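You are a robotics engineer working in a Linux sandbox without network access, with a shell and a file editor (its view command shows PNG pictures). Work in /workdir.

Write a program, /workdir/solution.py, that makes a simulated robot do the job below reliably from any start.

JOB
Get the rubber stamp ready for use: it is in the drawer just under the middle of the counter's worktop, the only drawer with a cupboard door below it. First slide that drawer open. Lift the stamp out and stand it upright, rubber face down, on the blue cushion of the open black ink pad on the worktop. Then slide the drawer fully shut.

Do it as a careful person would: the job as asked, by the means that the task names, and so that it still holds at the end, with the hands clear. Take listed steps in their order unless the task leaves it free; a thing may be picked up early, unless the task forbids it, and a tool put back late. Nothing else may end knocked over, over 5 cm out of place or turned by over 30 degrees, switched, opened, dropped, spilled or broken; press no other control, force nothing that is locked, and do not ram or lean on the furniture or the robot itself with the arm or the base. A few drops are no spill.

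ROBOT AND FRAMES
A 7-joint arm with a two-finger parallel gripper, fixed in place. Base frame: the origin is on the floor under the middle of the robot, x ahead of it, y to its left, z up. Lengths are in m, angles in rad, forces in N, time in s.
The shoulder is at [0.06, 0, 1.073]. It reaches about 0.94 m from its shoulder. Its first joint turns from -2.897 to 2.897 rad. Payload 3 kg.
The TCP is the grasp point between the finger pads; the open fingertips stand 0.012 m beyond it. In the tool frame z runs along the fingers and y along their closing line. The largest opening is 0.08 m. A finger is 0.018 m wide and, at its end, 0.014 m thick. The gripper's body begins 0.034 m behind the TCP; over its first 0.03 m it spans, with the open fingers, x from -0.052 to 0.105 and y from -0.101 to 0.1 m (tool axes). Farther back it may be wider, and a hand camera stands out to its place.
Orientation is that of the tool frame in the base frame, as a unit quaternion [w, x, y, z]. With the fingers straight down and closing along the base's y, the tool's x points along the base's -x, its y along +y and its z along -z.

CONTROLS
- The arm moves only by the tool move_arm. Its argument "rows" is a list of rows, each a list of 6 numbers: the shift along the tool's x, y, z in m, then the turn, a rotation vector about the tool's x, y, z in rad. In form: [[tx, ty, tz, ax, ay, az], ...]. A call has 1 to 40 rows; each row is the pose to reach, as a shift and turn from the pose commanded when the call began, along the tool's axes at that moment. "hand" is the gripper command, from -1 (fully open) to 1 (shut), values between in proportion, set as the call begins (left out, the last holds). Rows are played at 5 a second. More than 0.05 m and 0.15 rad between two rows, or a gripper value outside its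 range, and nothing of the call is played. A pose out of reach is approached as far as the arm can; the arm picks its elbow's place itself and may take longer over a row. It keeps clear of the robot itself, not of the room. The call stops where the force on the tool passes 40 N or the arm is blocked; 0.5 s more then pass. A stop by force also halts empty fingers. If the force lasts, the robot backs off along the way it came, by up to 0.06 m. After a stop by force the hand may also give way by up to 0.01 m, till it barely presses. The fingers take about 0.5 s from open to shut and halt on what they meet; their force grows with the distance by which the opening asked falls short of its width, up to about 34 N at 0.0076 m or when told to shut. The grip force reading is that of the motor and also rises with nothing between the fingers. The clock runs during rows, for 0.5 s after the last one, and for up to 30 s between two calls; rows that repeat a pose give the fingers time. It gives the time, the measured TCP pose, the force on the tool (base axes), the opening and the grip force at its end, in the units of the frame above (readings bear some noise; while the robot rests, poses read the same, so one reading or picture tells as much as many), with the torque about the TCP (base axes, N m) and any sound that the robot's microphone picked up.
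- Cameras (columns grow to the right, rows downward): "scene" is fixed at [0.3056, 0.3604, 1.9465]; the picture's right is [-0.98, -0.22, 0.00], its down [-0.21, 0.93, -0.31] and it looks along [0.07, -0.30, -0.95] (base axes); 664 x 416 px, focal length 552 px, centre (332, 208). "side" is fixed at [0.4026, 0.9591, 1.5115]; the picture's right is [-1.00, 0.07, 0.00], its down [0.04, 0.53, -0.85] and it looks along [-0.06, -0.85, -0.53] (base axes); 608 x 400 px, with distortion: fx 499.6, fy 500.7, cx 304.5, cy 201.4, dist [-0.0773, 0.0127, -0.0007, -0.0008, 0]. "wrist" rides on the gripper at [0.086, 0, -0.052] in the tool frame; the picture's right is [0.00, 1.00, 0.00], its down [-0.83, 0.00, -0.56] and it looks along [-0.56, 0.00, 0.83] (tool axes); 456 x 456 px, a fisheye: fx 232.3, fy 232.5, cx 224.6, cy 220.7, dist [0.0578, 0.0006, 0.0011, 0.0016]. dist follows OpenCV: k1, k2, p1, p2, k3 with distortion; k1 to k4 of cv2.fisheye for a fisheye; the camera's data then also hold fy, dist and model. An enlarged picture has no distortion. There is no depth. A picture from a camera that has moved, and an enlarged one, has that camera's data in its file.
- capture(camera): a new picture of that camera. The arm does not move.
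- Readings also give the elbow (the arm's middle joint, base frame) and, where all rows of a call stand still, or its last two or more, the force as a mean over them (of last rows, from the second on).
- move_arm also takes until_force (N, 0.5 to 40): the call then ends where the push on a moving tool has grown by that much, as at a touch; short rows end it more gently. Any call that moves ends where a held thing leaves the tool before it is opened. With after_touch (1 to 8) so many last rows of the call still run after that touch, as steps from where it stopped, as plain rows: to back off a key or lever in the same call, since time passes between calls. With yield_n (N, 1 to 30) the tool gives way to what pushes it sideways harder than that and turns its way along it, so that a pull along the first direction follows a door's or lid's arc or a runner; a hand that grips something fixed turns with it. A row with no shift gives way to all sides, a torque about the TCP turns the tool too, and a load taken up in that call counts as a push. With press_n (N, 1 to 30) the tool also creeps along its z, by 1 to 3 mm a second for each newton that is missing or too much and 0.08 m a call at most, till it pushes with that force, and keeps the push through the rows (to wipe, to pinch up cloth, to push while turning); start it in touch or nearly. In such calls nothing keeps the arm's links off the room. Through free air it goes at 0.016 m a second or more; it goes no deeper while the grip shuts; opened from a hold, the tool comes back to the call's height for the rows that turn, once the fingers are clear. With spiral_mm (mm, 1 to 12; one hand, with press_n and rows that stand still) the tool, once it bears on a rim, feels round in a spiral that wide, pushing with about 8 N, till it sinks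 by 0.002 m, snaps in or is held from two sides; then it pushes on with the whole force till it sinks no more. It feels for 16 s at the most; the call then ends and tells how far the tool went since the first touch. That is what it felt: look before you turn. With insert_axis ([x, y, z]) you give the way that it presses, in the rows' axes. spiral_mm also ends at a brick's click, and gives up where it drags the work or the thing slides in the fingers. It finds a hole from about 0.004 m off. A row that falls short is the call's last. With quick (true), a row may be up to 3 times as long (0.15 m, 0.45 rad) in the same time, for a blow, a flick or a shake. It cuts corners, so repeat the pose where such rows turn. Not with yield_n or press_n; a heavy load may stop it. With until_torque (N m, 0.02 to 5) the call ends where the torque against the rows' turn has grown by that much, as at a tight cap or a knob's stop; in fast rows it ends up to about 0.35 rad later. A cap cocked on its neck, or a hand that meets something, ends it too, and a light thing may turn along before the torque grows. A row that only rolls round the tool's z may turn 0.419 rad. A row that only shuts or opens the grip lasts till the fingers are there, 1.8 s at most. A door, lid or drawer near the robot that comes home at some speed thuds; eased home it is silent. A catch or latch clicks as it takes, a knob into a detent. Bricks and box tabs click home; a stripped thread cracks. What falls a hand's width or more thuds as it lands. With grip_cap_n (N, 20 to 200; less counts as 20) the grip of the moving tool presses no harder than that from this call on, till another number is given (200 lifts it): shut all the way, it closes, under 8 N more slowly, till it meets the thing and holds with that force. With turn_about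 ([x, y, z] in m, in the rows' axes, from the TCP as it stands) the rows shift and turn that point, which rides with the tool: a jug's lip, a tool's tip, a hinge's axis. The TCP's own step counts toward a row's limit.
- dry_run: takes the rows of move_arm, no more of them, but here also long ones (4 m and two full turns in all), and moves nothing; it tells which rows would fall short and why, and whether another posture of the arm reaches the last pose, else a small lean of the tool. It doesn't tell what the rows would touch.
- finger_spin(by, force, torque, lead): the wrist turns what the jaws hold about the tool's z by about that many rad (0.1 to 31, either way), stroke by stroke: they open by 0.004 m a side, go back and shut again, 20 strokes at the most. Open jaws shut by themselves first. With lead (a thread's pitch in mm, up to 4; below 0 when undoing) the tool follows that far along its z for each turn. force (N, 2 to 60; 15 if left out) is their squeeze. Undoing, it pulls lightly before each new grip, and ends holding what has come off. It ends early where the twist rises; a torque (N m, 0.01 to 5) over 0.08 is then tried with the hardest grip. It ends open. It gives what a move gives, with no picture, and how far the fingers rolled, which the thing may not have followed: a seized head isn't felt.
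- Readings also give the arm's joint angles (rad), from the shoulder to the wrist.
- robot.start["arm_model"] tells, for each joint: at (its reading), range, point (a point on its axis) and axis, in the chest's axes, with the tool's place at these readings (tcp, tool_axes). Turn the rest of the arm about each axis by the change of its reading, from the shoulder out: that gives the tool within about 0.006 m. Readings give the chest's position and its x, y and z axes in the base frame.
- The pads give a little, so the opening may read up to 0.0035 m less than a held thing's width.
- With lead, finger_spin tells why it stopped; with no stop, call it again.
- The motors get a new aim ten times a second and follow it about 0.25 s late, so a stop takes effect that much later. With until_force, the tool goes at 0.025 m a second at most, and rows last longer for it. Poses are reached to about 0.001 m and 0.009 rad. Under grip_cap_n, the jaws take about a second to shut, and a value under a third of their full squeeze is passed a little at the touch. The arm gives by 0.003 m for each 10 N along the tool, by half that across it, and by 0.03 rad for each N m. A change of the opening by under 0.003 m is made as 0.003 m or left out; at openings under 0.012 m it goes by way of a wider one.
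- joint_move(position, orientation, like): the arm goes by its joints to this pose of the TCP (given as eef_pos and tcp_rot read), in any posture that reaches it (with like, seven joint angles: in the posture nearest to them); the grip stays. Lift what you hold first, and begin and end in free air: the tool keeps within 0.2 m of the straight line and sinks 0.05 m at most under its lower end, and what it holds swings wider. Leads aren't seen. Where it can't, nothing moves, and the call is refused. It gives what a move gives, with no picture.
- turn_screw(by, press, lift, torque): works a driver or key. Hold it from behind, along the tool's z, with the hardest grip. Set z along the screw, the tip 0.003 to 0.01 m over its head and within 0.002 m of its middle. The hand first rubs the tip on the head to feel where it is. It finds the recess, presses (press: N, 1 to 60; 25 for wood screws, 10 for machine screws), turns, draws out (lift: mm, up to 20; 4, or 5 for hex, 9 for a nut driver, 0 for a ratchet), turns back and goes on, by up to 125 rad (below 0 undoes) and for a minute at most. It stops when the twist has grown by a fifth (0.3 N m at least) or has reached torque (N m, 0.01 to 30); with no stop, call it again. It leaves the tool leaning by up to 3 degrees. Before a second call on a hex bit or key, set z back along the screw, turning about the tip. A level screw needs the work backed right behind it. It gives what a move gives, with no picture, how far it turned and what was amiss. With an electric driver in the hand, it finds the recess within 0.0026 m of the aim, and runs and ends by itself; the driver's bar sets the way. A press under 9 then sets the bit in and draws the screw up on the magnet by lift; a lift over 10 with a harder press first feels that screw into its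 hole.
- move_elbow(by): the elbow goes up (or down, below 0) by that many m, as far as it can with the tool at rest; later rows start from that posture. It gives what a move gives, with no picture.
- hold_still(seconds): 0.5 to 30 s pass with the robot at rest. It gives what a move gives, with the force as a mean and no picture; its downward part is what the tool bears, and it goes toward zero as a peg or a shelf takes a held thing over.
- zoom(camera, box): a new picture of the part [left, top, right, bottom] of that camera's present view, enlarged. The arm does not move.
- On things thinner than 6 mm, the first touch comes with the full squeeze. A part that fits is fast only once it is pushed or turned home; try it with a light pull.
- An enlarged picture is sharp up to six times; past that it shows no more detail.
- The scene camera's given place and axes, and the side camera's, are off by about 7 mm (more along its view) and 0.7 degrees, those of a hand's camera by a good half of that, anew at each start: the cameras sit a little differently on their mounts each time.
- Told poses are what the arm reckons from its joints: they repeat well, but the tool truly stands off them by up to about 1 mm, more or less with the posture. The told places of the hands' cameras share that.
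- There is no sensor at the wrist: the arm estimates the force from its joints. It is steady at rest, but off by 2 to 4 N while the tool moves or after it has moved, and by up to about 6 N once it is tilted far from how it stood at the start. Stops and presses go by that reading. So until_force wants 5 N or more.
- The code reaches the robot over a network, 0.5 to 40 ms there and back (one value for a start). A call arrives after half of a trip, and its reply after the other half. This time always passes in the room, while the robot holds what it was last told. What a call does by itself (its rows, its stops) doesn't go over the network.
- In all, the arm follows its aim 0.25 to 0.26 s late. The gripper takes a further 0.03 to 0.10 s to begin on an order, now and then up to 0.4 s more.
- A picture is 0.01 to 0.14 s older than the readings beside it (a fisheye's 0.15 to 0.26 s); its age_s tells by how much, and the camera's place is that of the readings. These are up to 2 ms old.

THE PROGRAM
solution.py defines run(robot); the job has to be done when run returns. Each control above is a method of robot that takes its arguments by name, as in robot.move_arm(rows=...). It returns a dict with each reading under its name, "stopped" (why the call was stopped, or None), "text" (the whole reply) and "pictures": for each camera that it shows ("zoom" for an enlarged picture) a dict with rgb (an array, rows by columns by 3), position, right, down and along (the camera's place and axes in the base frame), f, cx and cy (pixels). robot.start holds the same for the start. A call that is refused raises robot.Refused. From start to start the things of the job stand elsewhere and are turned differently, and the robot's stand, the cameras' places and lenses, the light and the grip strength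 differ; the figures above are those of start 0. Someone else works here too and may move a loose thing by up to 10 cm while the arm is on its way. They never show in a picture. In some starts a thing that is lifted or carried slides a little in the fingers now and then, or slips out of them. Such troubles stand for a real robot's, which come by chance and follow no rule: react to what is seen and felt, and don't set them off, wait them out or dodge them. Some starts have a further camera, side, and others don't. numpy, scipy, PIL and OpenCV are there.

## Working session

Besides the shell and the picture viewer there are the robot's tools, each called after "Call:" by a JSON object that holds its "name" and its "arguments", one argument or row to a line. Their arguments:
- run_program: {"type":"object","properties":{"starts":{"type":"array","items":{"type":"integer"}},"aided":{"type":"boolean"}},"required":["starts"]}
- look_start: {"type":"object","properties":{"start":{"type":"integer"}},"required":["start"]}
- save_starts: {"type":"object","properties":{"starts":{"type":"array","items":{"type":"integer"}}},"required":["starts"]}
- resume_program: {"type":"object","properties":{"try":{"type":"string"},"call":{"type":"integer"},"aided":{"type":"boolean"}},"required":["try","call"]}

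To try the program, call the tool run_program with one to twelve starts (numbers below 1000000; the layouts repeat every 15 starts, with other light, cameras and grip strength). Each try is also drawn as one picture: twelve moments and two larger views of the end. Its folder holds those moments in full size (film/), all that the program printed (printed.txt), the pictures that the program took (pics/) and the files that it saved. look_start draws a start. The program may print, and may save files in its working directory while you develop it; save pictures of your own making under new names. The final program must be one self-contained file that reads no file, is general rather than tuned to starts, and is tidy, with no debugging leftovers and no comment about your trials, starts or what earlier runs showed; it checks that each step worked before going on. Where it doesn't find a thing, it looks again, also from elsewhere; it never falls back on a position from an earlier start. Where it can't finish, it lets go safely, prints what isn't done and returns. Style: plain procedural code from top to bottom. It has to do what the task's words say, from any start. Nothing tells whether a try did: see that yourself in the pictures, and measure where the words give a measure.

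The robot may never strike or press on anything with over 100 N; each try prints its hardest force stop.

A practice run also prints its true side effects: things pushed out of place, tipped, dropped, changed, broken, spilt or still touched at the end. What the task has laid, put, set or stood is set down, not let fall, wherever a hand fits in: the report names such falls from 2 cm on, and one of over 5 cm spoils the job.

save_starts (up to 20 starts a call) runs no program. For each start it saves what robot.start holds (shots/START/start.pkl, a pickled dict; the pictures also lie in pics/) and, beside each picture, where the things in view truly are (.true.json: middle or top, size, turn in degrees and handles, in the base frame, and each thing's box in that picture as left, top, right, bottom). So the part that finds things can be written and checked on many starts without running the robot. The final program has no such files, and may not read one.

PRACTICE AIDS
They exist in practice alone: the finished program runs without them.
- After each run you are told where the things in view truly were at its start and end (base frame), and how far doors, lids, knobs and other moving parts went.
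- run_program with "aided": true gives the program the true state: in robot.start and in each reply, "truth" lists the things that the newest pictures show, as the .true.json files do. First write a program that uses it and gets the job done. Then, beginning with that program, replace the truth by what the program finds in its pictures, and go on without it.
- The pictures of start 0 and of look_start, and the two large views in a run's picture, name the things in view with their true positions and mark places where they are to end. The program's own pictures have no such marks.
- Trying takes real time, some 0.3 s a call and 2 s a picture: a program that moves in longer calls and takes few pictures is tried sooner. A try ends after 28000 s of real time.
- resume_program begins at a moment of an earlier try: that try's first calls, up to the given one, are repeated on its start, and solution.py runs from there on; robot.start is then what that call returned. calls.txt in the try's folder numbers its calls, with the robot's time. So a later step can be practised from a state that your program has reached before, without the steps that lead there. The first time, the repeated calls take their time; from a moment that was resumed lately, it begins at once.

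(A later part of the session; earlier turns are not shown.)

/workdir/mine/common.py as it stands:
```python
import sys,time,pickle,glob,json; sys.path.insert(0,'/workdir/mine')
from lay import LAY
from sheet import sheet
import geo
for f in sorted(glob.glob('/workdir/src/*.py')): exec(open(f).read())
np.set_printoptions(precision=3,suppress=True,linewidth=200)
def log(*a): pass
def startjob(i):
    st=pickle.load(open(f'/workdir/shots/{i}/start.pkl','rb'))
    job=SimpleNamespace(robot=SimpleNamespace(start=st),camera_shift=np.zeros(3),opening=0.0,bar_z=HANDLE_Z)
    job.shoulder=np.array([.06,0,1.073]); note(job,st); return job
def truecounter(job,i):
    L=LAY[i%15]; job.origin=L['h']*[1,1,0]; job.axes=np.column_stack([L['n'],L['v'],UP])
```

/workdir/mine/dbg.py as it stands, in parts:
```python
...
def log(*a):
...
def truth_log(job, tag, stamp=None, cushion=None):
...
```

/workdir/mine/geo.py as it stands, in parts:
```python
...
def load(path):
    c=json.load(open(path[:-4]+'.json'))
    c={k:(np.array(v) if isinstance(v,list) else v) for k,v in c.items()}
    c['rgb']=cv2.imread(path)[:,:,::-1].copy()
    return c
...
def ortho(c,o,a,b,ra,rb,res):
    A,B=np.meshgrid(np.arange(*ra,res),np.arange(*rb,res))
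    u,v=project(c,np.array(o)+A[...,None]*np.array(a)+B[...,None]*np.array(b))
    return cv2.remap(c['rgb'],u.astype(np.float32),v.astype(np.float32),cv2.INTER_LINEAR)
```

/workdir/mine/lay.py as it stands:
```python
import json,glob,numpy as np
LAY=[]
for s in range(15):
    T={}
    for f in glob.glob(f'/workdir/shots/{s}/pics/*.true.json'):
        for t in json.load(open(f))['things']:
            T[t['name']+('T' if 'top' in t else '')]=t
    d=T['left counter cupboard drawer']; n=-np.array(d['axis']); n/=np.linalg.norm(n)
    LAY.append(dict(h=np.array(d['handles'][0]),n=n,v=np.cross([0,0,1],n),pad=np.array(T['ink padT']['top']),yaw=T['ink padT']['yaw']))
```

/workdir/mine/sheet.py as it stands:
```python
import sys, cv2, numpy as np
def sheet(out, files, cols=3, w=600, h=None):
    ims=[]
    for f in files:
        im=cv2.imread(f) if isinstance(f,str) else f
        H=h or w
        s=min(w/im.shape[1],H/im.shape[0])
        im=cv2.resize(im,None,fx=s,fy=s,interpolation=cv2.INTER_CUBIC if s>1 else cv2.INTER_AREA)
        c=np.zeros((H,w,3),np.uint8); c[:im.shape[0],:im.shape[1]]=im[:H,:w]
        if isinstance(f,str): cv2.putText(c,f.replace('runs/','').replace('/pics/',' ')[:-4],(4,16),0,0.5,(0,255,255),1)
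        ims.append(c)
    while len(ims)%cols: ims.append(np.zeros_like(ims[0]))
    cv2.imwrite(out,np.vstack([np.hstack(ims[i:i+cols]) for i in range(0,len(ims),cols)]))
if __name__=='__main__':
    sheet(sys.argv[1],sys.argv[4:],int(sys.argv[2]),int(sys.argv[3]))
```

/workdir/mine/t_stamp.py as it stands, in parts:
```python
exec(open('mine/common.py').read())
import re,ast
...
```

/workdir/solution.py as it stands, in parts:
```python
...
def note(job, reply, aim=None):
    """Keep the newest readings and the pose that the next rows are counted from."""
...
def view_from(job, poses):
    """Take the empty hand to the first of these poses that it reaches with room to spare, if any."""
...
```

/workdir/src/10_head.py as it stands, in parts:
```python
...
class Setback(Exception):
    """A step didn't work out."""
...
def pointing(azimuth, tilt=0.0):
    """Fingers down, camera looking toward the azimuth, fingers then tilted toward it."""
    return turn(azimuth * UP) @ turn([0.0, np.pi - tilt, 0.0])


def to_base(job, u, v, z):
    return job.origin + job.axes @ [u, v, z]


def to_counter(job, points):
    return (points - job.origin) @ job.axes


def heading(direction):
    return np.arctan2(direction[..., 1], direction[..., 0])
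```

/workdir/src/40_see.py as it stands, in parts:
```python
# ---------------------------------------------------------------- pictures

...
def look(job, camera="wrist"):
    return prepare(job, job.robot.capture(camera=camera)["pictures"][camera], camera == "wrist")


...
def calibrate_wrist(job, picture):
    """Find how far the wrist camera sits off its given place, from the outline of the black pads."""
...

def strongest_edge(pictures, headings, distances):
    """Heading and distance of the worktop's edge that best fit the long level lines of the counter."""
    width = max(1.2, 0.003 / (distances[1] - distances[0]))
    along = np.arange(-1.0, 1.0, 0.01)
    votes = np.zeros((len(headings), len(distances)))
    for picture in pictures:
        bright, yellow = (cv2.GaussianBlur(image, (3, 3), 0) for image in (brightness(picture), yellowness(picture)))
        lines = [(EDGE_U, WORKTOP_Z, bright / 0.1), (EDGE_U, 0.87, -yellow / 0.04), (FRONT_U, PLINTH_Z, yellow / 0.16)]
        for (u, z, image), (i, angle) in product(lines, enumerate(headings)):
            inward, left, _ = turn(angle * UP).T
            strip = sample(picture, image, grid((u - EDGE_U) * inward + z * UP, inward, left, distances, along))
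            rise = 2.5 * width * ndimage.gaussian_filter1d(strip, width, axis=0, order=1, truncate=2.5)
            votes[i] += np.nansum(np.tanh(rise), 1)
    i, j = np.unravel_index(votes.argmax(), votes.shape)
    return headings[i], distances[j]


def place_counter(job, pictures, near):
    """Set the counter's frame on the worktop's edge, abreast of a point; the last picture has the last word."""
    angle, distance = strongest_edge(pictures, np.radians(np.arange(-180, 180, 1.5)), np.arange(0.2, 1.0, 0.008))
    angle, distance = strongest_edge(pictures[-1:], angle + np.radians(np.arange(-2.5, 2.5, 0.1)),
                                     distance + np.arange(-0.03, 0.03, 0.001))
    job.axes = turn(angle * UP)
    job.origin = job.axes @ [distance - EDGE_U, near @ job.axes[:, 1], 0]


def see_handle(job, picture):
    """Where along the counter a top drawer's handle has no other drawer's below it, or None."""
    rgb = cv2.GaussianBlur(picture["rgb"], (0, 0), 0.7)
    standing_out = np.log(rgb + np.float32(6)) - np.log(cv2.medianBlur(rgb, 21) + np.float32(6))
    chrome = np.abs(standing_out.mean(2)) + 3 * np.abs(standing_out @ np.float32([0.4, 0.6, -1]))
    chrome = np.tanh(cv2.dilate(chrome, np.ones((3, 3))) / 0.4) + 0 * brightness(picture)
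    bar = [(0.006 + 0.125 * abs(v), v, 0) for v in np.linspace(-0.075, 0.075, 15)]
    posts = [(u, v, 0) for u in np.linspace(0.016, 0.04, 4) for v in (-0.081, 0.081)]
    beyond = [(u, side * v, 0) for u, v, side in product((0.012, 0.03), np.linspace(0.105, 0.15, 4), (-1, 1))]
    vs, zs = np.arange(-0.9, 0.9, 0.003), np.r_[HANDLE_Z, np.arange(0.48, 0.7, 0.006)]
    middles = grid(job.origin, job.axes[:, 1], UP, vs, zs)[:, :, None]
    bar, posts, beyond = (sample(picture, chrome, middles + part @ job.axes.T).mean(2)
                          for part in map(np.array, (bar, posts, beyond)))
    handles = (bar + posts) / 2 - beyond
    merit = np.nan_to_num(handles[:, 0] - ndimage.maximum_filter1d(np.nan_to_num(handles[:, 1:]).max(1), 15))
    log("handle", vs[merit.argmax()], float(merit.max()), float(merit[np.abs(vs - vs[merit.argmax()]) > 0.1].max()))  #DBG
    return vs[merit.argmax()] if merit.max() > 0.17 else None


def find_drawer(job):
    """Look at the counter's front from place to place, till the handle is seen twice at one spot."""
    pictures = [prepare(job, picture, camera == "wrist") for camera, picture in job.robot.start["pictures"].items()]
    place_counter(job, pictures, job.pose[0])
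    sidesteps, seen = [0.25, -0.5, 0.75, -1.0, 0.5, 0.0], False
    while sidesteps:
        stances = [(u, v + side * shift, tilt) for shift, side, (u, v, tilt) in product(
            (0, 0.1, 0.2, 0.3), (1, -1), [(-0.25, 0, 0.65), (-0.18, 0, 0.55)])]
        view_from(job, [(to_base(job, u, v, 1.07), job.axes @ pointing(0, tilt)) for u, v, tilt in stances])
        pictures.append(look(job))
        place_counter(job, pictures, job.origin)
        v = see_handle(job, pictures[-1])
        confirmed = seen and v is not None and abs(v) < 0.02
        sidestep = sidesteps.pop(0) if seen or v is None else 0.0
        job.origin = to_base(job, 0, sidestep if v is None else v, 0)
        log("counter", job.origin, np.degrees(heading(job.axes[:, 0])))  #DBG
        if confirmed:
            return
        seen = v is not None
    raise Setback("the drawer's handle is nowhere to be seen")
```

View /tmp/o.png

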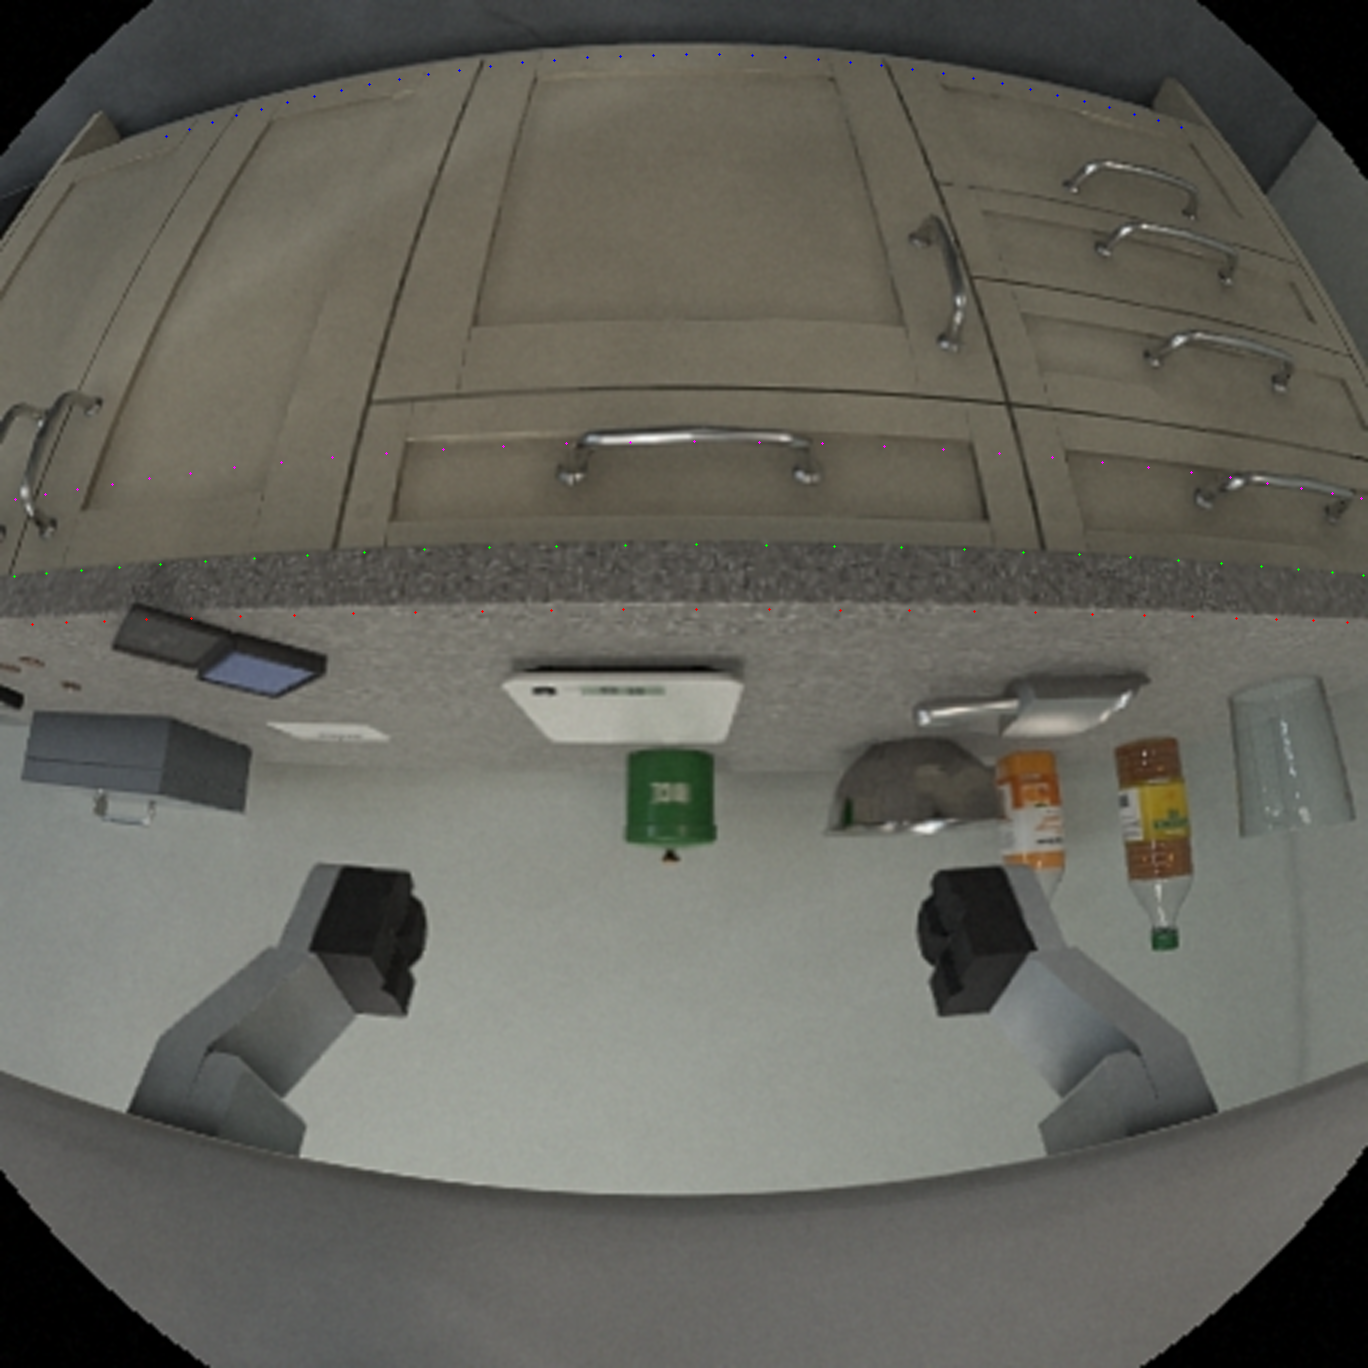

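```bash
cd /workdir && cat > mine/t_top.py <<'EOF'
exec(open('mine/common.py').read())
ims=[]
for s in range(15):
    job=startjob(s); truecounter(job,s)
    c=job.robot.start['pictures']['scene']
    c={k:(np.array(v) if isinstance(v,(list,tuple)) else v) for k,v in c.items()}
    im=geo.ortho(c,to_base(job,0.62,0.3,0.915),-job.axes[:,1],-job.axes[:,0],(0,1.1),(0,0.7),0.002)[:,:,::-1].copy()
    for v in (-0.204,0,0.204): cv2.line(im,(int((0.3-v)/0.002),310),(int((0.3-v)/0.002),350),(0,0,255),1)
    cv2.putText(im,str(s),(4,16),0,0.6,(0,255,255),2)
    ims.append(im[:350,:550])
    T={}
    for f in glob.glob(f'/workdir/shots/{s}/pics/*.true.json'):
        for t in json.load(open(f))['things']:
            T[t['name']]=t
    if s<1: print(list(T))
    print(s,'shoulder',to_counter(job,job.shoulder)[:2],'hd %.0f'%np.degrees(heading(job.axes[:,0])),[(n,np.round(to_counter(job,np.array(t.get('centre',t.get('top')))),2).tolist()) for n,t in T.items() if ('centre' in t or 'top' in t) and 'counter' not in n and 'stamp' not in n])
cv2.imwrite('/tmp/o.png',np.vstack([np.hstack(ims[i:i+3]) for i in range(0,15,3)]))
EOF
python mine/t_top.py | cut -c1-420
```

```text
['left counter cupboard drawer', 'ink pad', 'kitchen scale tare button']
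0 shoulder [-0.568 -0.297] hd -0 [('ink pad', [0.13, -0.32, 0.92]), ('kitchen scale tare button', [0.11, -0.1, 0.93])]
1 shoulder [-0.436 -0.505] hd -45 [('ink pad', [0.07, -0.24, 0.92])]
2 shoulder [-0.418 -0.548] hd -0 [('ink pad', [0.26, -0.35, 0.92]), ('kitchen scale tare button', [0.11, -0.1, 0.93]), ('kitchen scale', [0.2, -0.05, 0.92])]
3 shoulder [-0.518 -0.448] hd -0 [('ink pad', [0.18, -0.44, 0.92]), ('kitchen scale tare button', [0.11, -0.1, 0.93])]
4 shoulder [-0.478 -0.438] hd -90 [('ink pad', [0.15, -0.49, 0.92])]
5 shoulder [-0.368 -0.598] hd -0 [('ink pad', [0.19, -0.36, 0.92]), ('kitchen scale tare button', [0.11, -0.1, 0.93])]
6 shoulder [-0.568 -0.297] hd -0 [('ink pad', [0.06, -0.47, 0.92])]
7 shoulder [-0.468 -0.548] hd -0 [('ink pad', [0.42, -0.46, 0.92]), ('coin', [0.18, -0.63, 0.91])]
8 shoulder [-0.518 -0.447] hd -0 [('ink pad', [0.29, -0.24, 0.92])]
9 shoulder [-0.636 -0.19 ] hd 45 [('ink pad', [0.07, -0.35, 0.92])]
10 shoulder [-0.468 -0.497] hd -0 [('ink pad', [0.17, -0.46, 0.92]), ('coin', [0.18, -0.63, 0.91])]
11 shoulder [-0.418 -0.447] hd -0 [('ink pad', [0.21, -0.29, 0.92]), ('kitchen scale tare button', [0.11, -0.1, 0.93])]
12 shoulder [-0.368 -0.597] hd -0 [('ink pad', [0.41, -0.38, 0.92])]
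13 shoulder [-0.636 -0.291] hd 45 [('ink pad', [0.19, -0.29, 0.92])]
14 shoulder [-0.418 -0.548] hd -0 [('ink pad', [0.09, -0.24, 0.92])]
```

View /tmp/o.png

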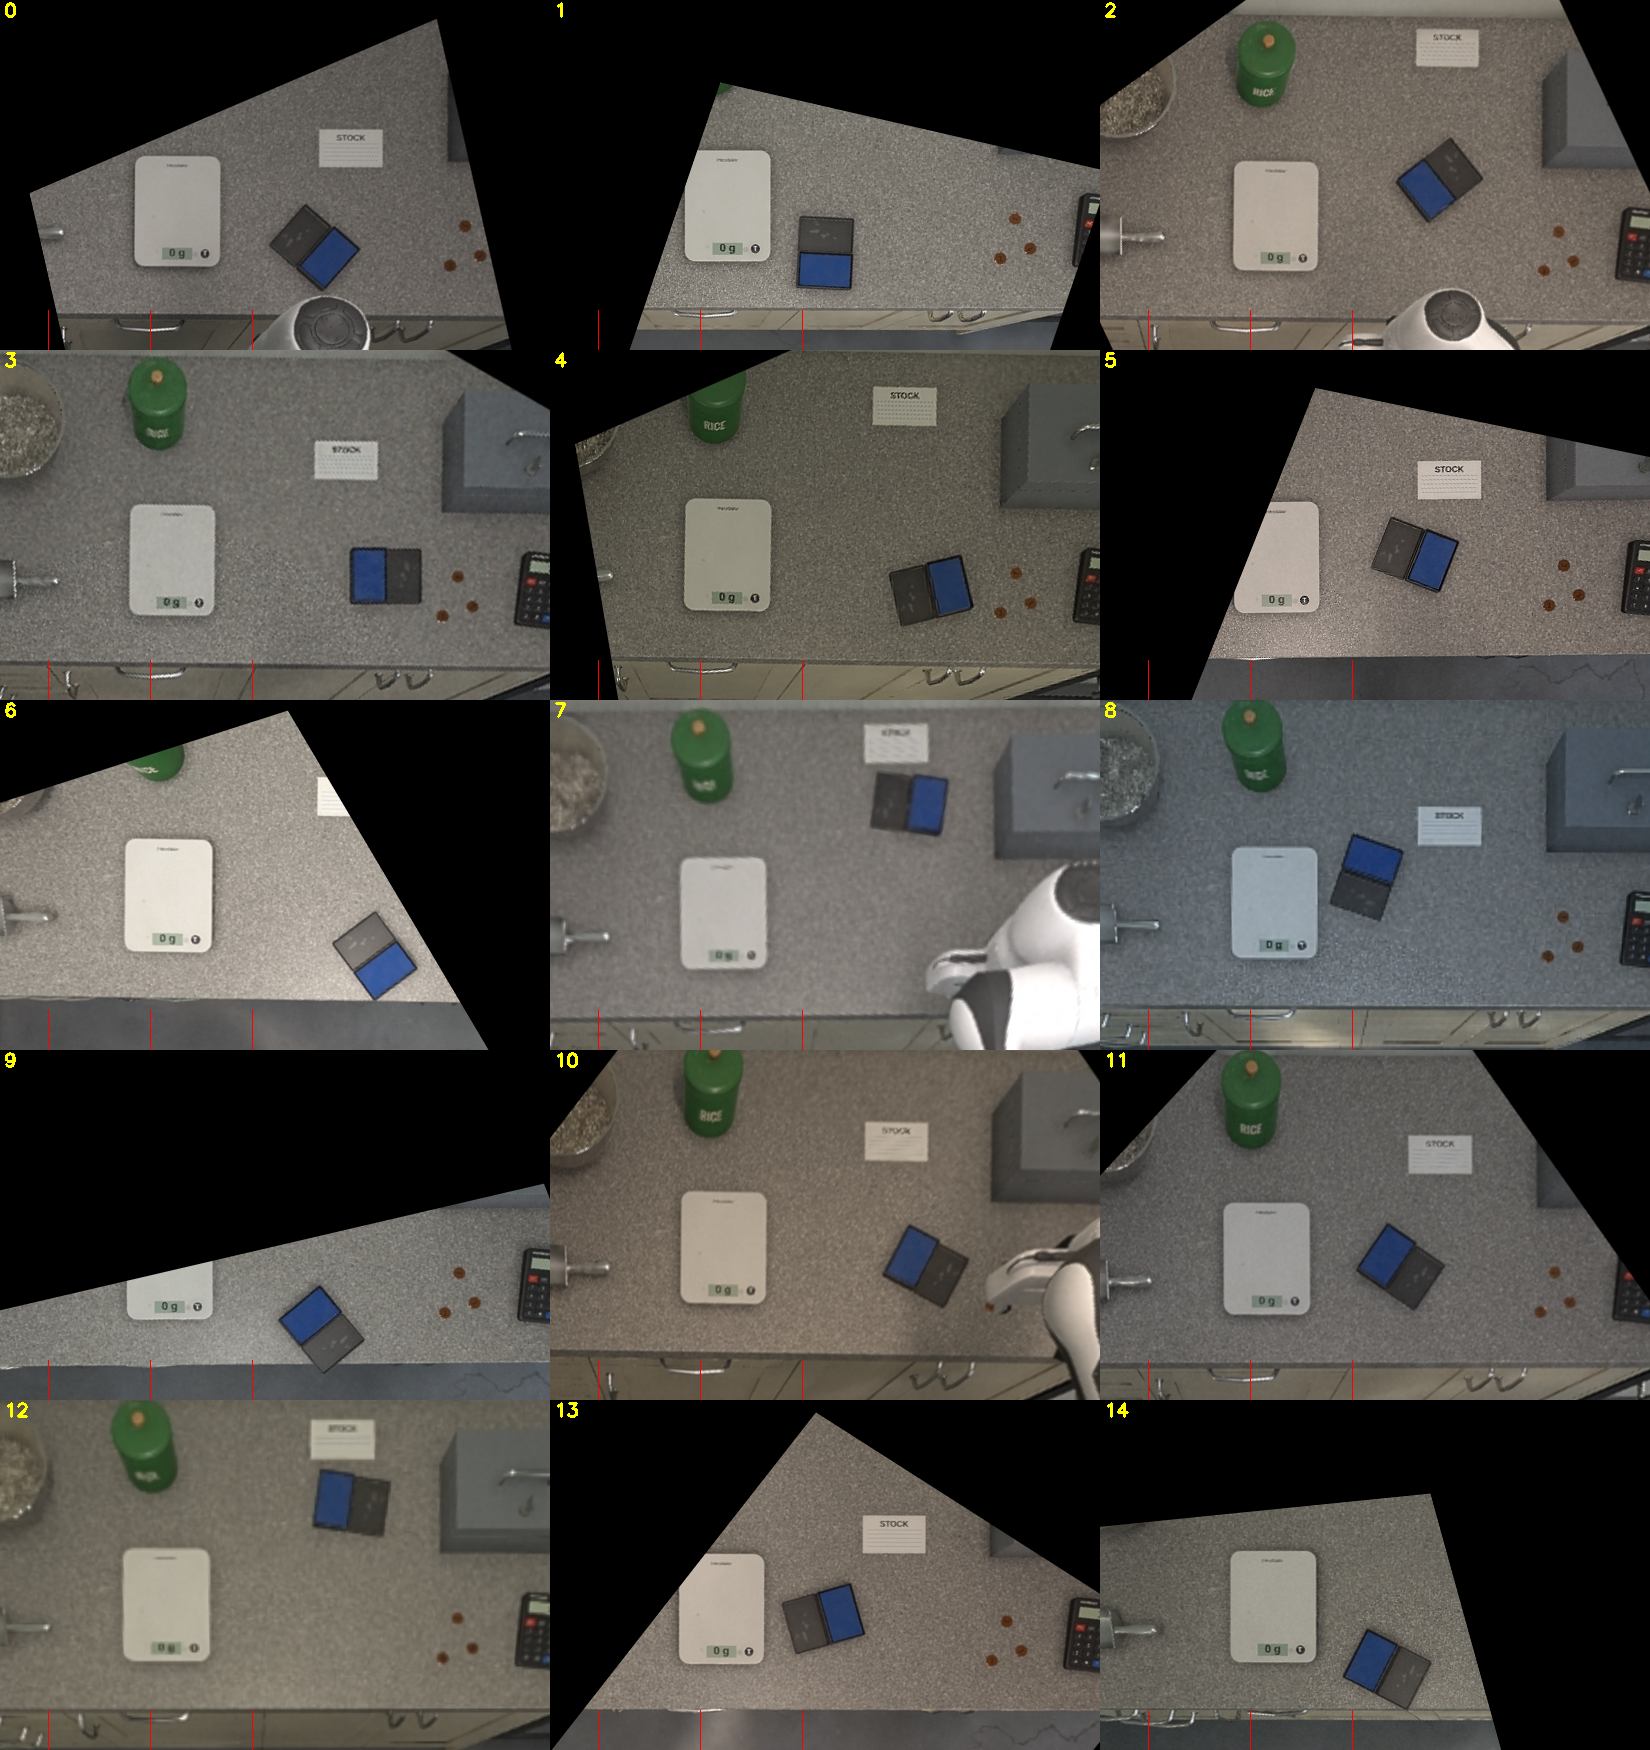

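```bash
cd /workdir && for r in 014_start8 013_start0 013_start3 013_start5 012_start11; do echo == $r; grep -n -E '^slide|^shut|until_force.: 12|click|thud' runs/$r/log.txt | cut -c1-420 | sed -E 's/q=\[[^]]*\]//' ; done; echo; grep -v '^  fit' runs/014_start6/log.txt | tail -32 | cut -c1-330| sed -E 's/q=\[[^]]*\]//'
```

```text
== 014_start8
20:go [0.582 0.446 0.796] {'until_force': 12} -> t=23.8 [0.5821, 0.4453, 0.7962] F=[-3.6, -4.6, 4.0] gap=0.0499   
22:slide 0.4568 -> t=33.6 [0.1277, 0.4457, 0.7957] F=[1.0, 3.2, 3.8] gap=0.0113   
104:go [0.128 0.441 0.796] {'until_force': 12} -> t=100.6 [0.1275, 0.4414, 0.7962] F=[-3.4, -4.7, 2.2] gap=0.0499   
106:slide 0.0080 -> t=110.6 [0.5784, 0.441, 0.7957] F=[2.2, -4.9, 7.2] gap=0.0113   
107:go [0.59  0.441 0.796] {'until_force': 12} -> t=113.5 [0.5814, 0.4409, 0.7957] F=[-5.5, -5.6, 7.7] gap=0.0113  stopped in row 12: the force on the tool changed by as much as was asked; the commanded pose now lies on the row's line, as far along as the tool got ['heard: click', "stopped in row 12: the force on the tool changed by as much as was asked; the comman
108:shut 0.0010
== 013_start0
8:go [0.628 0.297 0.796] {'until_force': 12} -> t=11.9 [0.6277, 0.297, 0.7965] F=[-1.3, 0.6, 0.6] gap=0.0499   
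10:slide 0.4650 -> t=21.7 [0.1639, 0.2971, 0.7962] F=[3.1, 5.9, 0.0] gap=0.0113   
61:go [0.164 0.297 0.796] {'until_force': 12} -> t=80.3 [0.1643, 0.2968, 0.7958] F=[-1.1, 0.1, -0.1] gap=0.0499   
63:slide 0.0080 -> t=90.1 [0.624, 0.2963, 0.7966] F=[9.5, 8.2, 0.7] gap=0.0113   
64:go [0.636 0.296 0.797] {'until_force': 12} -> t=93.4 [0.6281, 0.2962, 0.7968] F=[-3.2, 2.9, 0.9] gap=0.0113  stopped in row 13: the force on the tool changed by as much as was asked; the commanded pose now lies on the row's line, as far along as the tool got ['heard: click', "stopped in row 13: the force on the tool changed by as much as was asked; the commanded 
65:shut -0.0001
== 013_start3
8:go [0.578 0.448 0.796] {'until_force': 12} -> t=11.9 [0.5783, 0.4477, 0.7955] F=[-1.5, 4.3, 3.4] gap=0.05   
10:slide 0.4500 -> t=22.0 [0.1302, 0.4465, 0.7957] F=[2.8, 0.0, 4.2] gap=0.0112   
93:go [0.13  0.448 0.796] {'until_force': 12} -> t=118.4 [0.1299, 0.448, 0.7961] F=[-2.5, 6.4, 5.5] gap=0.05   
95:slide 0.0080 -> t=128.3 [0.5732, 0.4486, 0.7961] F=[6.7, 11.2, 2.3] gap=0.0112   
96:go [0.586 0.449 0.796] {'until_force': 12} -> t=131.4 [0.5778, 0.4486, 0.796] F=[-10.3, 6.8, 1.3] gap=0.0112   ['heard: click']
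97:shut 0.0002
== 013_start5
8:go [0.428 0.598 0.796] {'until_force': 12} -> t=11.9 [0.4278, 0.598, 0.796] F=[-3.1, 0.7, -1.4] gap=0.05   
10:slide 0.4650 -> t=21.9 [-0.0342, 0.5979, 0.7958] F=[4.9, 5.2, -2.6] gap=0.0112   
57:go [-0.034  0.598  0.796] {'until_force': 12} -> t=73.8 [-0.0348, 0.5988, 0.7957] F=[-2.6, 0.3, 0.1] gap=0.05   
59:slide 0.0080 -> t=83.6 [0.4227, 0.5975, 0.7961] F=[1.5, 5.6, 1.8] gap=0.0112   
60:go [0.436 0.598 0.796] {'until_force': 12} -> t=87.1 [0.4266, 0.5973, 0.7959] F=[-3.1, 2.1, 1.3] gap=0.0112  stopped in row 14: the force on the tool changed by as much as was asked; the commanded pose now lies on the row's line, as far along as the tool got ['heard: click', "stopped in row 14: the force on the tool changed by as much as was asked; the commanded
61:shut 0.0014
== 012_start11
8:go [0.478 0.447 0.796] {'until_force': 12} -> t=11.5 [0.4776, 0.4468, 0.7965] F=[-2.4, -0.4, 0.9] gap=0.05   
10:slide 0.3500 -> t=19.8 [0.1285, 0.4468, 0.7956] F=[2.0, -0.1, 0.8] gap=0.0112   
91:go [0.129 0.447 0.796] {'until_force': 12} -> t=110.8 [0.1286, 0.4474, 0.7961] F=[-1.5, -1.3, 1.1] gap=0.05   
93:slide 0.0080 -> t=119.0 [0.4723, 0.4471, 0.7957] F=[2.3, -1.7, 1.0] gap=0.0112   
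94:go [0.486 0.447 0.796] {'until_force': 12} -> t=122.3 [0.4778, 0.4472, 0.7957] F=[-2.8, -1.9, 0.4] gap=0.0112  stopped in row 14: the force on the tool changed by as much as was asked; the commanded pose now lies on the row's line, as far along as the tool got ['heard: click', "stopped in row 14: the force on the tool changed by as much as was asked; the command
95:shut 0.0002

TRUE gripped [0.486, 0.176, 0.799] [[0.486, 0.176, 0.82]] -103.0000 0 [0.062, 0.032, 0.078] knob in tool [-0.105  0.496  3.978]
TRUE pad [0.688, -0.177, 0.924] -53.0000 None
go [0.487 0.176 0.864] {} -> t=64.5 [0.4857, 0.1765, 0.864] F=[0.5, 0.8, -0.8] gap=0.0297   
go [0.487 0.176 1.025] {} -> t=66.8 [0.4861, 0.1769, 1.0254] F=[-0.2, 0.0, -1.6] gap=0.0297   
carry [1. 1.]
go [0.487 0.176 1.025] {} -> t=67.6 [0.4861, 0.1769, 1.0254] F=[-0.1, -0.4, -1.3] gap=0.0297   
go [0.688 0.172 1.027] {} -> t=70.3 [0.6887, 0.1718, 1.0268] F=[0.0, 0.0, -1.2] gap=0.0293   
go [ 0.683 -0.178  1.029] {} -> t=73.1 [0.6835, -0.0342, 1.0281] F=[0.6, -1.1, 0.9] gap=0.0  stopped in row 11: the held thing left the tool; the commanded pose is now the measured one ['stopped in row 11: the held thing left the tool; the commanded pose is now the measured one
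jaws 0.0600 {} -> t=74.7 [0.6835, -0.034, 1.0279] F=[0.7, -1.0, 0.8] gap=0.0598   ['heard: thud, thud']
stamp None None None 0.7000
swing 0.0400 [-0.093  0.157  0.039  1.818 -0.002  1.067 -0.043]
jm [ 0.684 -0.034  1.045] [ 0.04   0.243 -0.103  1.825  0.033  1.053 -1.96 ] -> t=76.4 [0.6844, -0.0337, 1.0458] F=[0.0, -1.0, -0.2] gap=0.0598   
jm [ 0.685 -0.034  1.063] [-0.004  0.214 -0.055  1.822  0.022  1.058 -1.321] -> t=78.0 [0.6846, -0.0339, 1.0634] F=[0.6, -0.1, -1.5] gap=0.0598   
jm [ 0.684 -0.034  1.081] [-0.049  0.186 -0.008  1.82   0.01   1.062 -0.682] -> t=79.5 [0.6842, -0.0343, 1.0814] F=[0.2, -0.4, 0.2] gap=0.0598   
jm [ 0.684 -0.034  1.1  ] [-0.093  0.157  0.039  1.818 -0.002  1.067 -0.043] -> t=81.1 [0.6835, -0.0347, 1.0998] F=[0.1, -1.0, 0.0] gap=0.0598   
stamp None None None 0.7000
swing 0.0400 [ 0.617 -0.284  0.071  2.324 -0.052  1.025  0.721]
jm [0.585 0.168 1.107] [ 0.267 -0.064  0.05   2.071 -0.027  1.046  0.34 ] -> t=82.5 [0.5836, 0.1692, 1.1077] F=[1.0, -0.6, 0.3] gap=0.0598   
jm [0.431 0.295 1.1  ] [ 0.617 -0.284  0.071  2.324 -0.052  1.025  0.721] -> t=84.2 [0.4309, 0.2953, 1.0998] F=[0.5, -0.3, 0.2] gap=0.0598   
stamp None None None 0.7000
swing 0.0400 [ 0.673 -0.471  0.135  2.486 -0.013  1.053  0.812]
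jm [0.39  0.298 1.101] [ 0.636 -0.376  0.112  2.403 -0.029  1.043  0.766] -> t=85.2 [0.3887, 0.2976, 1.1012] F=[1.0, -0.2, -0.5] gap=0.0598   
jm [0.351 0.296 1.1  ] [ 0.673 -0.471  0.135  2.486 -0.013  1.053  0.812] -> t=86.1 [0.3505, 0.2958, 1.1] F=[1.0, -0.4, 0.3] gap=0.0598   
stamp None None None 0.7000
swing 0.0400 [ 0.754  0.096 -0.02   1.891 -0.075  1.082  0.778]
jm [0.428 0.35  1.114] [ 0.7   -0.19   0.071  2.19  -0.037  1.067  0.791] -> t=87.4 [0.4279, 0.3505, 1.1144] F=[-0.4, -0.7, -0.1] gap=0.0598   
jm [0.512 0.394 1.1  ] [ 0.754  0.096 -0.02   1.891 -0.075  1.082  0.778] -> t=88.6 [0.5126, 0.3938, 1.0996] F=[0.2, -0.2, -0.5] gap=0.0598   
stamp None None None 0.7000
swing 0.0400 [ 0.403 -0.242  0.016  2.286 -0.045  1.007  0.452]
jm [0.522 0.291 1.105] [ 0.528 -0.072  0.05   2.087 -0.062  1.047  0.617] -> t=90.6 [0.5214, 0.2915, 1.1045] F=[-1.1, 0.7, 0.1] gap=0.0598   
jm [0.51  0.194 1.1  ] [ 0.403 -0.242  0.016  2.286 -0.045  1.007  0.452] -> t=91.6 [0.5094, 0.1951, 1.1003] F=[0.9, 0.4, 0.7] gap=0.0598   
stamp None None None 0.7000
```

```bash
cd /workdir && cp -r src src_v014 && python - <<'EOF'
import re
def sub(f,a,b,n=1):
    s=open(f).read(); assert s.count(a)>=1,(f,a); open(f,'w').write(s.replace(a,b) if n==0 else s.replace(a,b,n))
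f='src/40_see.py'
sub(f,'''def strongest_edge(pictures, headings, distances):
    """Heading and distance of the worktop's edge that best fit the long level lines of the counter."""''','''def strongest_edge(pictures, headings, distances, count):
    """Heading and distance of the worktop's edge that best fit so many of the counter's long level lines."""''')
sub(f,'in product(lines, enumerate(headings)):','in product(lines[:count], enumerate(headings)):')
sub(f,'np.arange(0.2, 1.0, 0.008))','np.arange(0.2, 1.0, 0.008), 3)')
sub(f,'distance + np.arange(-0.03, 0.03, 0.001))','distance + np.arange(-0.03, 0.03, 0.001), 2)')
sub(f,'''    log("handle", vs''','''    merit = ndimage.gaussian_filter1d(merit, 2)
    log("handle", vs''')
sub(f,'''        if confirmed:
            return
        seen = v is not None
    raise Setback("the drawer's handle is nowhere to be seen")
''','''        if confirmed:
            return measure_edge(job, pictures)
        seen = v is not None
    raise Setback("the drawer's handle is nowhere to be seen")
''')
sub(f,'''def find_drawer(job):''','''def measure_edge(job, pictures):
    """A steep look from close by tells the distance of the worktop's edge best."""
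    stances = product((0, 0.1, -0.1, 0.2, -0.2), (0, 0.4, -0.4))
    if view_from(job, [(to_base(job, -0.01, v, 1.03), job.axes @ pointing(yaw)) for v, yaw in stances]):
        place_counter(job, [*pictures, look(job)], job.origin)


def find_drawer(job):''')
EOF
cat > mine/only_find.py <<'EOF'

def run(robot):
    job = SimpleNamespace(robot=robot, opening=0.0, camera_shift=np.zeros(3), grasp=None, stamp_near=None)
    job.shoulder = np.array(robot.start["chest position"]) + robot.start["arm_model"]["point"][0]
    note(job, robot.start)
    calibrate_wrist(job, robot.start["pictures"]["wrist"])
    find_drawer(job)
    truth_log(job, "find the drawer")
EOF
cat src/10_head.py mine/dbg.py src/[2-8]*.py mine/only_find.py > solution.py; grep -n "^def truth_log" -A8 mine/dbg.py | head -12
```

```text
14:def truth_log(job, tag, stamp=None, cushion=None):
15-    st = job.robot.start
16-    if "truth" not in st: return
17-    if tag == "find the drawer":
18-        d = [t for t in st["truth"] if "drawer" in t["name"] and "axis" in t][0]
19-        log("TRUE counter", 1000 * to_counter(job, np.array(d["handles"][0]))[:2], np.degrees(heading(-np.array(d["axis"]) @ job.axes)))
20-    if tag in ("round", "gripped", "down"):
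21-        for t in job.robot.capture(camera="wrist")["truth"]:
22-            if "stamp" in t["name"]:
```

Call:
{"name": "run_program", "arguments": {
  "starts": [15,16,17,18,19,20,21,22,24,26,27,28],
  "aided": true
}}

```text
start 15: the program ran to its end; ended at 31 s after 14 calls; force stops 0; side effects: none; picture: runs/015_start15/film.png
truly, at the start (base frame, m): left counter cupboard drawer middle [0.876, 0.297, 0.779], slid to 0.0 (shut 0.0, open 0.475); ink pad top [0.737, -0.053, 0.924], turned -41.0 degrees; ink pad middle [0.761, -0.025, 0.918], turned -41.0 degrees; coin middle [0.728, -0.3, 0.911], turned -80.0 degrees
truly, at the end (base frame, m): left counter cupboard drawer middle [0.876, 0.297, 0.779], slid to 0.0 (shut 0.0, open 0.475); ink pad top [0.737, -0.053, 0.924], turned -41.0 degrees; kitchen scale tare button middle [0.742, 0.195, 0.929], slid to -0.0 (shut 0.0, open 0.002); kitchen scale middle [0.828, 0.25, 0.919], turned -90.0 degrees; scoop middle [0.778, 0.58, 0.931], turned -90.0 degrees; ink pad middle [0.761, -0.025, 0.918], turned -41.0 degrees
truly, parts that move: left counter cupboard drawer slides from 0 (shut) to 475 (open) mm: 0 at the start, 0 to 0 on the way, 0 at the end; kitchen scale tare button slides from 0 (shut) to 2 (open) mm: -0 at the start, -0 to -0 on the way, -0 at the end

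start 16: the program ran to its end; ended at 25 s after 13 calls; force stops 0; side effects: none; picture: runs/015_start16/film.png
truly, at the start (base frame, m): left counter cupboard drawer middle [0.9, -0.126, 0.779], slid to 0.0 (shut 0.0, open 0.475); ink pad top [0.606, -0.173, 0.924], turned -138.0 degrees; ink pad middle [0.63, -0.2, 0.918], turned -138.0 degrees; kitchen scale tare button middle [0.733, -0.104, 0.929], slid to -0.0 (shut 0.0, open 0.002)
truly, at the end (base frame, m): left counter cupboard drawer middle [0.9, -0.126, 0.779], slid to 0.0 (shut 0.0, open 0.475); ink pad top [0.606, -0.173, 0.924], turned -138.0 degrees; kitchen scale tare button middle [0.733, -0.104, 0.929], slid to -0.0 (shut 0.0, open 0.002); kitchen scale middle [0.833, -0.126, 0.919], turned -135.0 degrees; ink pad middle [0.63, -0.2, 0.918], turned -138.0 degrees; scoop middle [1.031, 0.143, 0.931], turned -135.0 degrees
truly, parts that move: left counter cupboard drawer slides from 0 (shut) to 475 (open) mm: 0 at the start, 0 to 0 on the way, 0 at the end; kitchen scale tare button slides from 0 (shut) to 2 (open) mm: -0 at the start, -0 to -0 on the way, -0 at the end

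start 17: the program ran to its end; ended at 20 s after 9 calls; force stops 0; side effects: none; picture: runs/015_start17/film.png
truly, at the start (base frame, m): left counter cupboard drawer middle [0.726, 0.548, 0.779], slid to 0.0 (shut 0.0, open 0.475); ink pad top [0.736, 0.194, 0.924], turned -141.0 degrees; kitchen scale tare button middle [0.592, 0.445, 0.929], slid to -0.0 (shut 0.0, open 0.002); kitchen scale middle [0.678, 0.5, 0.919], turned -90.0 degrees
truly, at the end (base frame, m): left counter cupboard drawer middle [0.726, 0.548, 0.779], slid to 0.0 (shut 0.0, open 0.475); ink pad top [0.736, 0.194, 0.924], turned -141.0 degrees; kitchen scale tare button middle [0.592, 0.445, 0.929], slid to -0.0 (shut 0.0, open 0.002); kitchen scale middle [0.678, 0.5, 0.919], turned -90.0 degrees; scoop middle [0.628, 0.83, 0.931], turned -90.0 degrees
truly, parts that move: left counter cupboard drawer slides from 0 (shut) to 475 (open) mm: 0 at the start, 0 to 0 on the way, 0 at the end; kitchen scale tare button slides from 0 (shut) to 2 (open) mm: -0 at the start, -0 to -0 on the way, -0 at the end

start 18: the program ran to its end; ended at 20 s after 9 calls; force stops 0; side effects: none; picture: runs/015_start18/film.png
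truly, at the start (base frame, m): left counter cupboard drawer middle [0.826, 0.447, 0.779], slid to 0.0 (shut 0.0, open 0.475); ink pad top [0.754, 0.004, 0.924], turned -179.0 degrees
truly, at the end (base frame, m): left counter cupboard drawer middle [0.826, 0.447, 0.779], slid to 0.0 (shut 0.0, open 0.475); ink pad top [0.754, 0.004, 0.924], turned -179.0 degrees; kitchen scale tare button middle [0.692, 0.345, 0.929], slid to -0.0 (shut 0.0, open 0.002); kitchen scale middle [0.778, 0.4, 0.919], turned -90.0 degrees; scoop middle [0.728, 0.73, 0.931], turned -90.0 degrees
truly, parts that move: left counter cupboard drawer slides from 0 (shut) to 475 (open) mm: 0 at the start, 0 to 0 on the way, 0 at the end; kitchen scale tare button slides from 0 (shut) to 2 (open) mm: -0 at the start, -0 to -0 on the way, -0 at the end

start 19: the program ran to its end; ended at 27 s after 11 calls; force stops 0; side effects: none; picture: runs/015_start19/film.png
truly, at the start (base frame, m): left counter cupboard drawer middle [0.498, -0.725, 0.779], slid to 0.0 (shut 0.0, open 0.475); ink pad top [0.009, -0.626, 0.924], turned -76.0 degrees; ink pad middle [0.044, -0.617, 0.918], turned -76.0 degrees; coin middle [-0.1, -0.578, 0.911], turned -170.0 degrees; coin middle [-0.16, -0.598, 0.911], turned 140.0 degrees; coin middle [-0.13, -0.658, 0.911], turned 90.0 degrees; kitchen scale tare button middle [0.395, -0.592, 0.929], slid to -0.0 (shut 0.0, open 0.002)
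truly, at the end (base frame, m): left counter cupboard drawer middle [0.498, -0.725, 0.779], slid to 0.0 (shut 0.0, open 0.475); ink pad top [0.009, -0.626, 0.924], turned -76.0 degrees; kitchen scale tare button middle [0.395, -0.592, 0.929], slid to -0.0 (shut 0.0, open 0.002); kitchen scale middle [0.45, -0.678, 0.919], turned -180.0 degrees; scoop middle [0.78, -0.628, 0.931], turned -180.0 degrees
truly, parts that move: left counter cupboard drawer slides from 0 (shut) to 475 (open) mm: 0 at the start, 0 to 0 on the way, 0 at the end; kitchen scale tare button slides from 0 (shut) to 2 (open) mm: -0 at the start, -0 to -0 on the way, -0 at the end

start 20: the program ran to its end; ended at 21 s after 9 calls; force stops 0; side effects: none; picture: runs/015_start20/film.png
truly, at the start (base frame, m): left counter cupboard drawer middle [0.676, 0.597, 0.779], slid to 0.0 (shut 0.0, open 0.475); ink pad top [0.619, 0.238, 0.924], turned -22.0 degrees; kitchen scale tare button middle [0.542, 0.495, 0.929], slid to -0.0 (shut 0.0, open 0.002)
truly, at the end (base frame, m): left counter cupboard drawer middle [0.676, 0.597, 0.779], slid to 0.0 (shut 0.0, open 0.475); ink pad top [0.619, 0.238, 0.924], turned -22.0 degrees; kitchen scale tare button middle [0.542, 0.495, 0.929], slid to -0.0 (shut 0.0, open 0.002); kitchen scale middle [0.628, 0.55, 0.919], turned -90.0 degrees; scoop middle [0.578, 0.88, 0.931], turned -90.0 degrees; ink pad middle [0.632, 0.272, 0.918], turned -22.0 degrees
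truly, parts that move: left counter cupboard drawer slides from 0 (shut) to 475 (open) mm: 0 at the start, 0 to 0 on the way, 0 at the end; kitchen scale tare button slides from 0 (shut) to 2 (open) mm: -0 at the start, -0 to -0 on the way, -0 at the end

start 21: the program ran to its end; ended at 20 s after 9 calls; force stops 0; side effects: none; picture: runs/015_start21/film.png
truly, at the start (base frame, m): left counter cupboard drawer middle [0.876, 0.297, 0.779], slid to 0.0 (shut 0.0, open 0.475); ink pad top [0.688, -0.177, 0.924], turned -53.0 degrees
truly, at the end (base frame, m): left counter cupboard drawer middle [0.876, 0.297, 0.779], slid to 0.0 (shut 0.0, open 0.475); ink pad top [0.688, -0.177, 0.924], turned -53.0 degrees; kitchen scale tare button middle [0.742, 0.195, 0.929], slid to -0.0 (shut 0.0, open 0.002); kitchen scale middle [0.828, 0.25, 0.919], turned -90.0 degrees; scoop middle [0.778, 0.58, 0.931], turned -90.0 degrees
truly, parts that move: left counter cupboard drawer slides from 0 (shut) to 475 (open) mm: 0 at the start, 0 to 0 on the way, 0 at the end; kitchen scale tare button slides from 0 (shut) to 2 (open) mm: -0 at the start, -0 to -0 on the way, -0 at the end

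start 22: the program ran to its end; ended at 20 s after 9 calls; force stops 0; side effects: none; picture: runs/015_start22/film.png
truly, at the start (base frame, m): left counter cupboard drawer middle [0.776, 0.547, 0.779], slid to 0.0 (shut 0.0, open 0.475); ink pad top [0.944, 0.091, 0.924], turned -8.0 degrees
truly, at the end (base frame, m): left counter cupboard drawer middle [0.776, 0.547, 0.779], slid to 0.0 (shut 0.0, open 0.475); ink pad top [0.944, 0.091, 0.924], turned -8.0 degrees; kitchen scale middle [0.728, 0.5, 0.919], turned -90.0 degrees; scoop middle [0.678, 0.83, 0.931], turned -90.0 degrees
truly, parts that move: left counter cupboard drawer slides from 0 (shut) to 475 (open) mm: 0 at the start, 0 to 0 on the way, 0 at the end; kitchen scale tare button slides from 0 (shut) to 2 (open) mm: -0 at the start, -0 to -0 on the way, -0 at the end

start 24: the program ran to its end; ended at 21 s after 11 calls; force stops 0; side effects: none; picture: runs/015_start24/film.png
truly, at the start (base frame, m): left counter cupboard drawer middle [0.55, 0.759, 0.779], slid to 0.0 (shut 0.0, open 0.475); ink pad top [0.672, 0.421, 0.924], turned 174.0 degrees
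truly, at the end (base frame, m): left counter cupboard drawer middle [0.55, 0.759, 0.779], slid to 0.0 (shut 0.0, open 0.475); ink pad top [0.672, 0.421, 0.924], turned 174.0 degrees; kitchen scale tare button middle [0.528, 0.592, 0.929], slid to -0.0 (shut 0.0, open 0.002); kitchen scale middle [0.55, 0.692, 0.919], turned -45.0 degrees; scoop middle [0.281, 0.89, 0.931], turned -45.0 degrees; ink pad middle [0.669, 0.385, 0.918], turned 174.0 degrees
truly, parts that move: left counter cupboard drawer slides from 0 (shut) to 475 (open) mm: 0 at the start, 0 to 0 on the way, 0 at the end; kitchen scale tare button slides from 0 (shut) to 2 (open) mm: -0 at the start, -0 to -0 on the way, -0 at the end

start 26: the program ran to its end; ended at 20 s after 9 calls; force stops 0; side effects: none; picture: runs/015_start26/film.png
truly, at the start (base frame, m): left counter cupboard drawer middle [0.726, 0.448, 0.779], slid to 0.0 (shut 0.0, open 0.475); ink pad top [0.686, 0.162, 0.924], turned 145.0 degrees
truly, at the end (base frame, m): left counter cupboard drawer middle [0.726, 0.448, 0.779], slid to 0.0 (shut 0.0, open 0.475); ink pad top [0.686, 0.162, 0.924], turned 145.0 degrees; kitchen scale tare button middle [0.592, 0.345, 0.929], slid to -0.0 (shut 0.0, open 0.002); kitchen scale middle [0.678, 0.4, 0.919], turned -90.0 degrees; scoop middle [0.628, 0.73, 0.931], turned -90.0 degrees; ink pad middle [0.665, 0.132, 0.918], turned 145.0 degrees
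truly, parts that move: left counter cupboard drawer slides from 0 (shut) to 475 (open) mm: 0 at the start, 0 to 0 on the way, 0 at the end; kitchen scale tare button slides from 0 (shut) to 2 (open) mm: -0 at the start, -0 to -0 on the way, -0 at the end

start 27: the program ran to its end; ended at 23 s after 11 calls; force stops 0; side effects: none; picture: runs/015_start27/film.png
truly, at the start (base frame, m): left counter cupboard drawer middle [0.676, 0.598, 0.779], slid to 0.0 (shut 0.0, open 0.475); ink pad top [0.838, 0.219, 0.924], turned 172.0 degrees; coin middle [0.528, 0.0, 0.911], turned -80.0 degrees; coin middle [0.548, -0.06, 0.911], turned -130.0 degrees; coin middle [0.608, -0.03, 0.911], turned -180.0 degrees
truly, at the end (base frame, m): left counter cupboard drawer middle [0.676, 0.598, 0.779], slid to 0.0 (shut 0.0, open 0.475); ink pad top [0.838, 0.219, 0.924], turned 172.0 degrees; kitchen scale tare button middle [0.542, 0.495, 0.929], slid to -0.0 (shut 0.0, open 0.002); kitchen scale middle [0.628, 0.55, 0.919], turned -90.0 degrees; scoop middle [0.578, 0.88, 0.931], turned -90.0 degrees
truly, parts that move: left counter cupboard drawer slides from 0 (shut) to 475 (open) mm: 0 at the start, 0 to 0 on the way, 0 at the end; kitchen scale tare button slides from 0 (shut) to 2 (open) mm: -0 at the start, -0 to -0 on the way, -0 at the end

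start 28: the program ran to its end; ended at 34 s after 18 calls; force stops 0; side effects: none; picture: runs/015_start28/film.png
truly, at the start (base frame, m): left counter cupboard drawer middle [0.479, 0.83, 0.779], slid to 0.0 (shut 0.0, open 0.475); ink pad top [0.643, 0.587, 0.924], turned 61.0 degrees; kitchen scale tare button middle [0.457, 0.663, 0.929], slid to -0.0 (shut 0.0, open 0.002); ink pad middle [0.612, 0.605, 0.918], turned 61.0 degrees
truly, at the end (base frame, m): left counter cupboard drawer middle [0.479, 0.83, 0.779], slid to 0.0 (shut 0.0, open 0.475); ink pad top [0.643, 0.587, 0.924], turned 61.0 degrees; kitchen scale tare button middle [0.457, 0.663, 0.929], slid to -0.0 (shut 0.0, open 0.002); kitchen scale middle [0.479, 0.762, 0.919], turned -45.0 degrees; ink pad middle [0.612, 0.605, 0.918], turned 61.0 degrees; scoop middle [0.211, 0.96, 0.931], turned -45.0 degrees
truly, parts that move: left counter cupboard drawer slides from 0 (shut) to 475 (open) mm: 0 at the start, 0 to 0 on the way, 0 at the end; kitchen scale tare button slides from 0 (shut) to 2 (open) mm: -0 at the start, -0 to -0 on the way, -0 at the end
```

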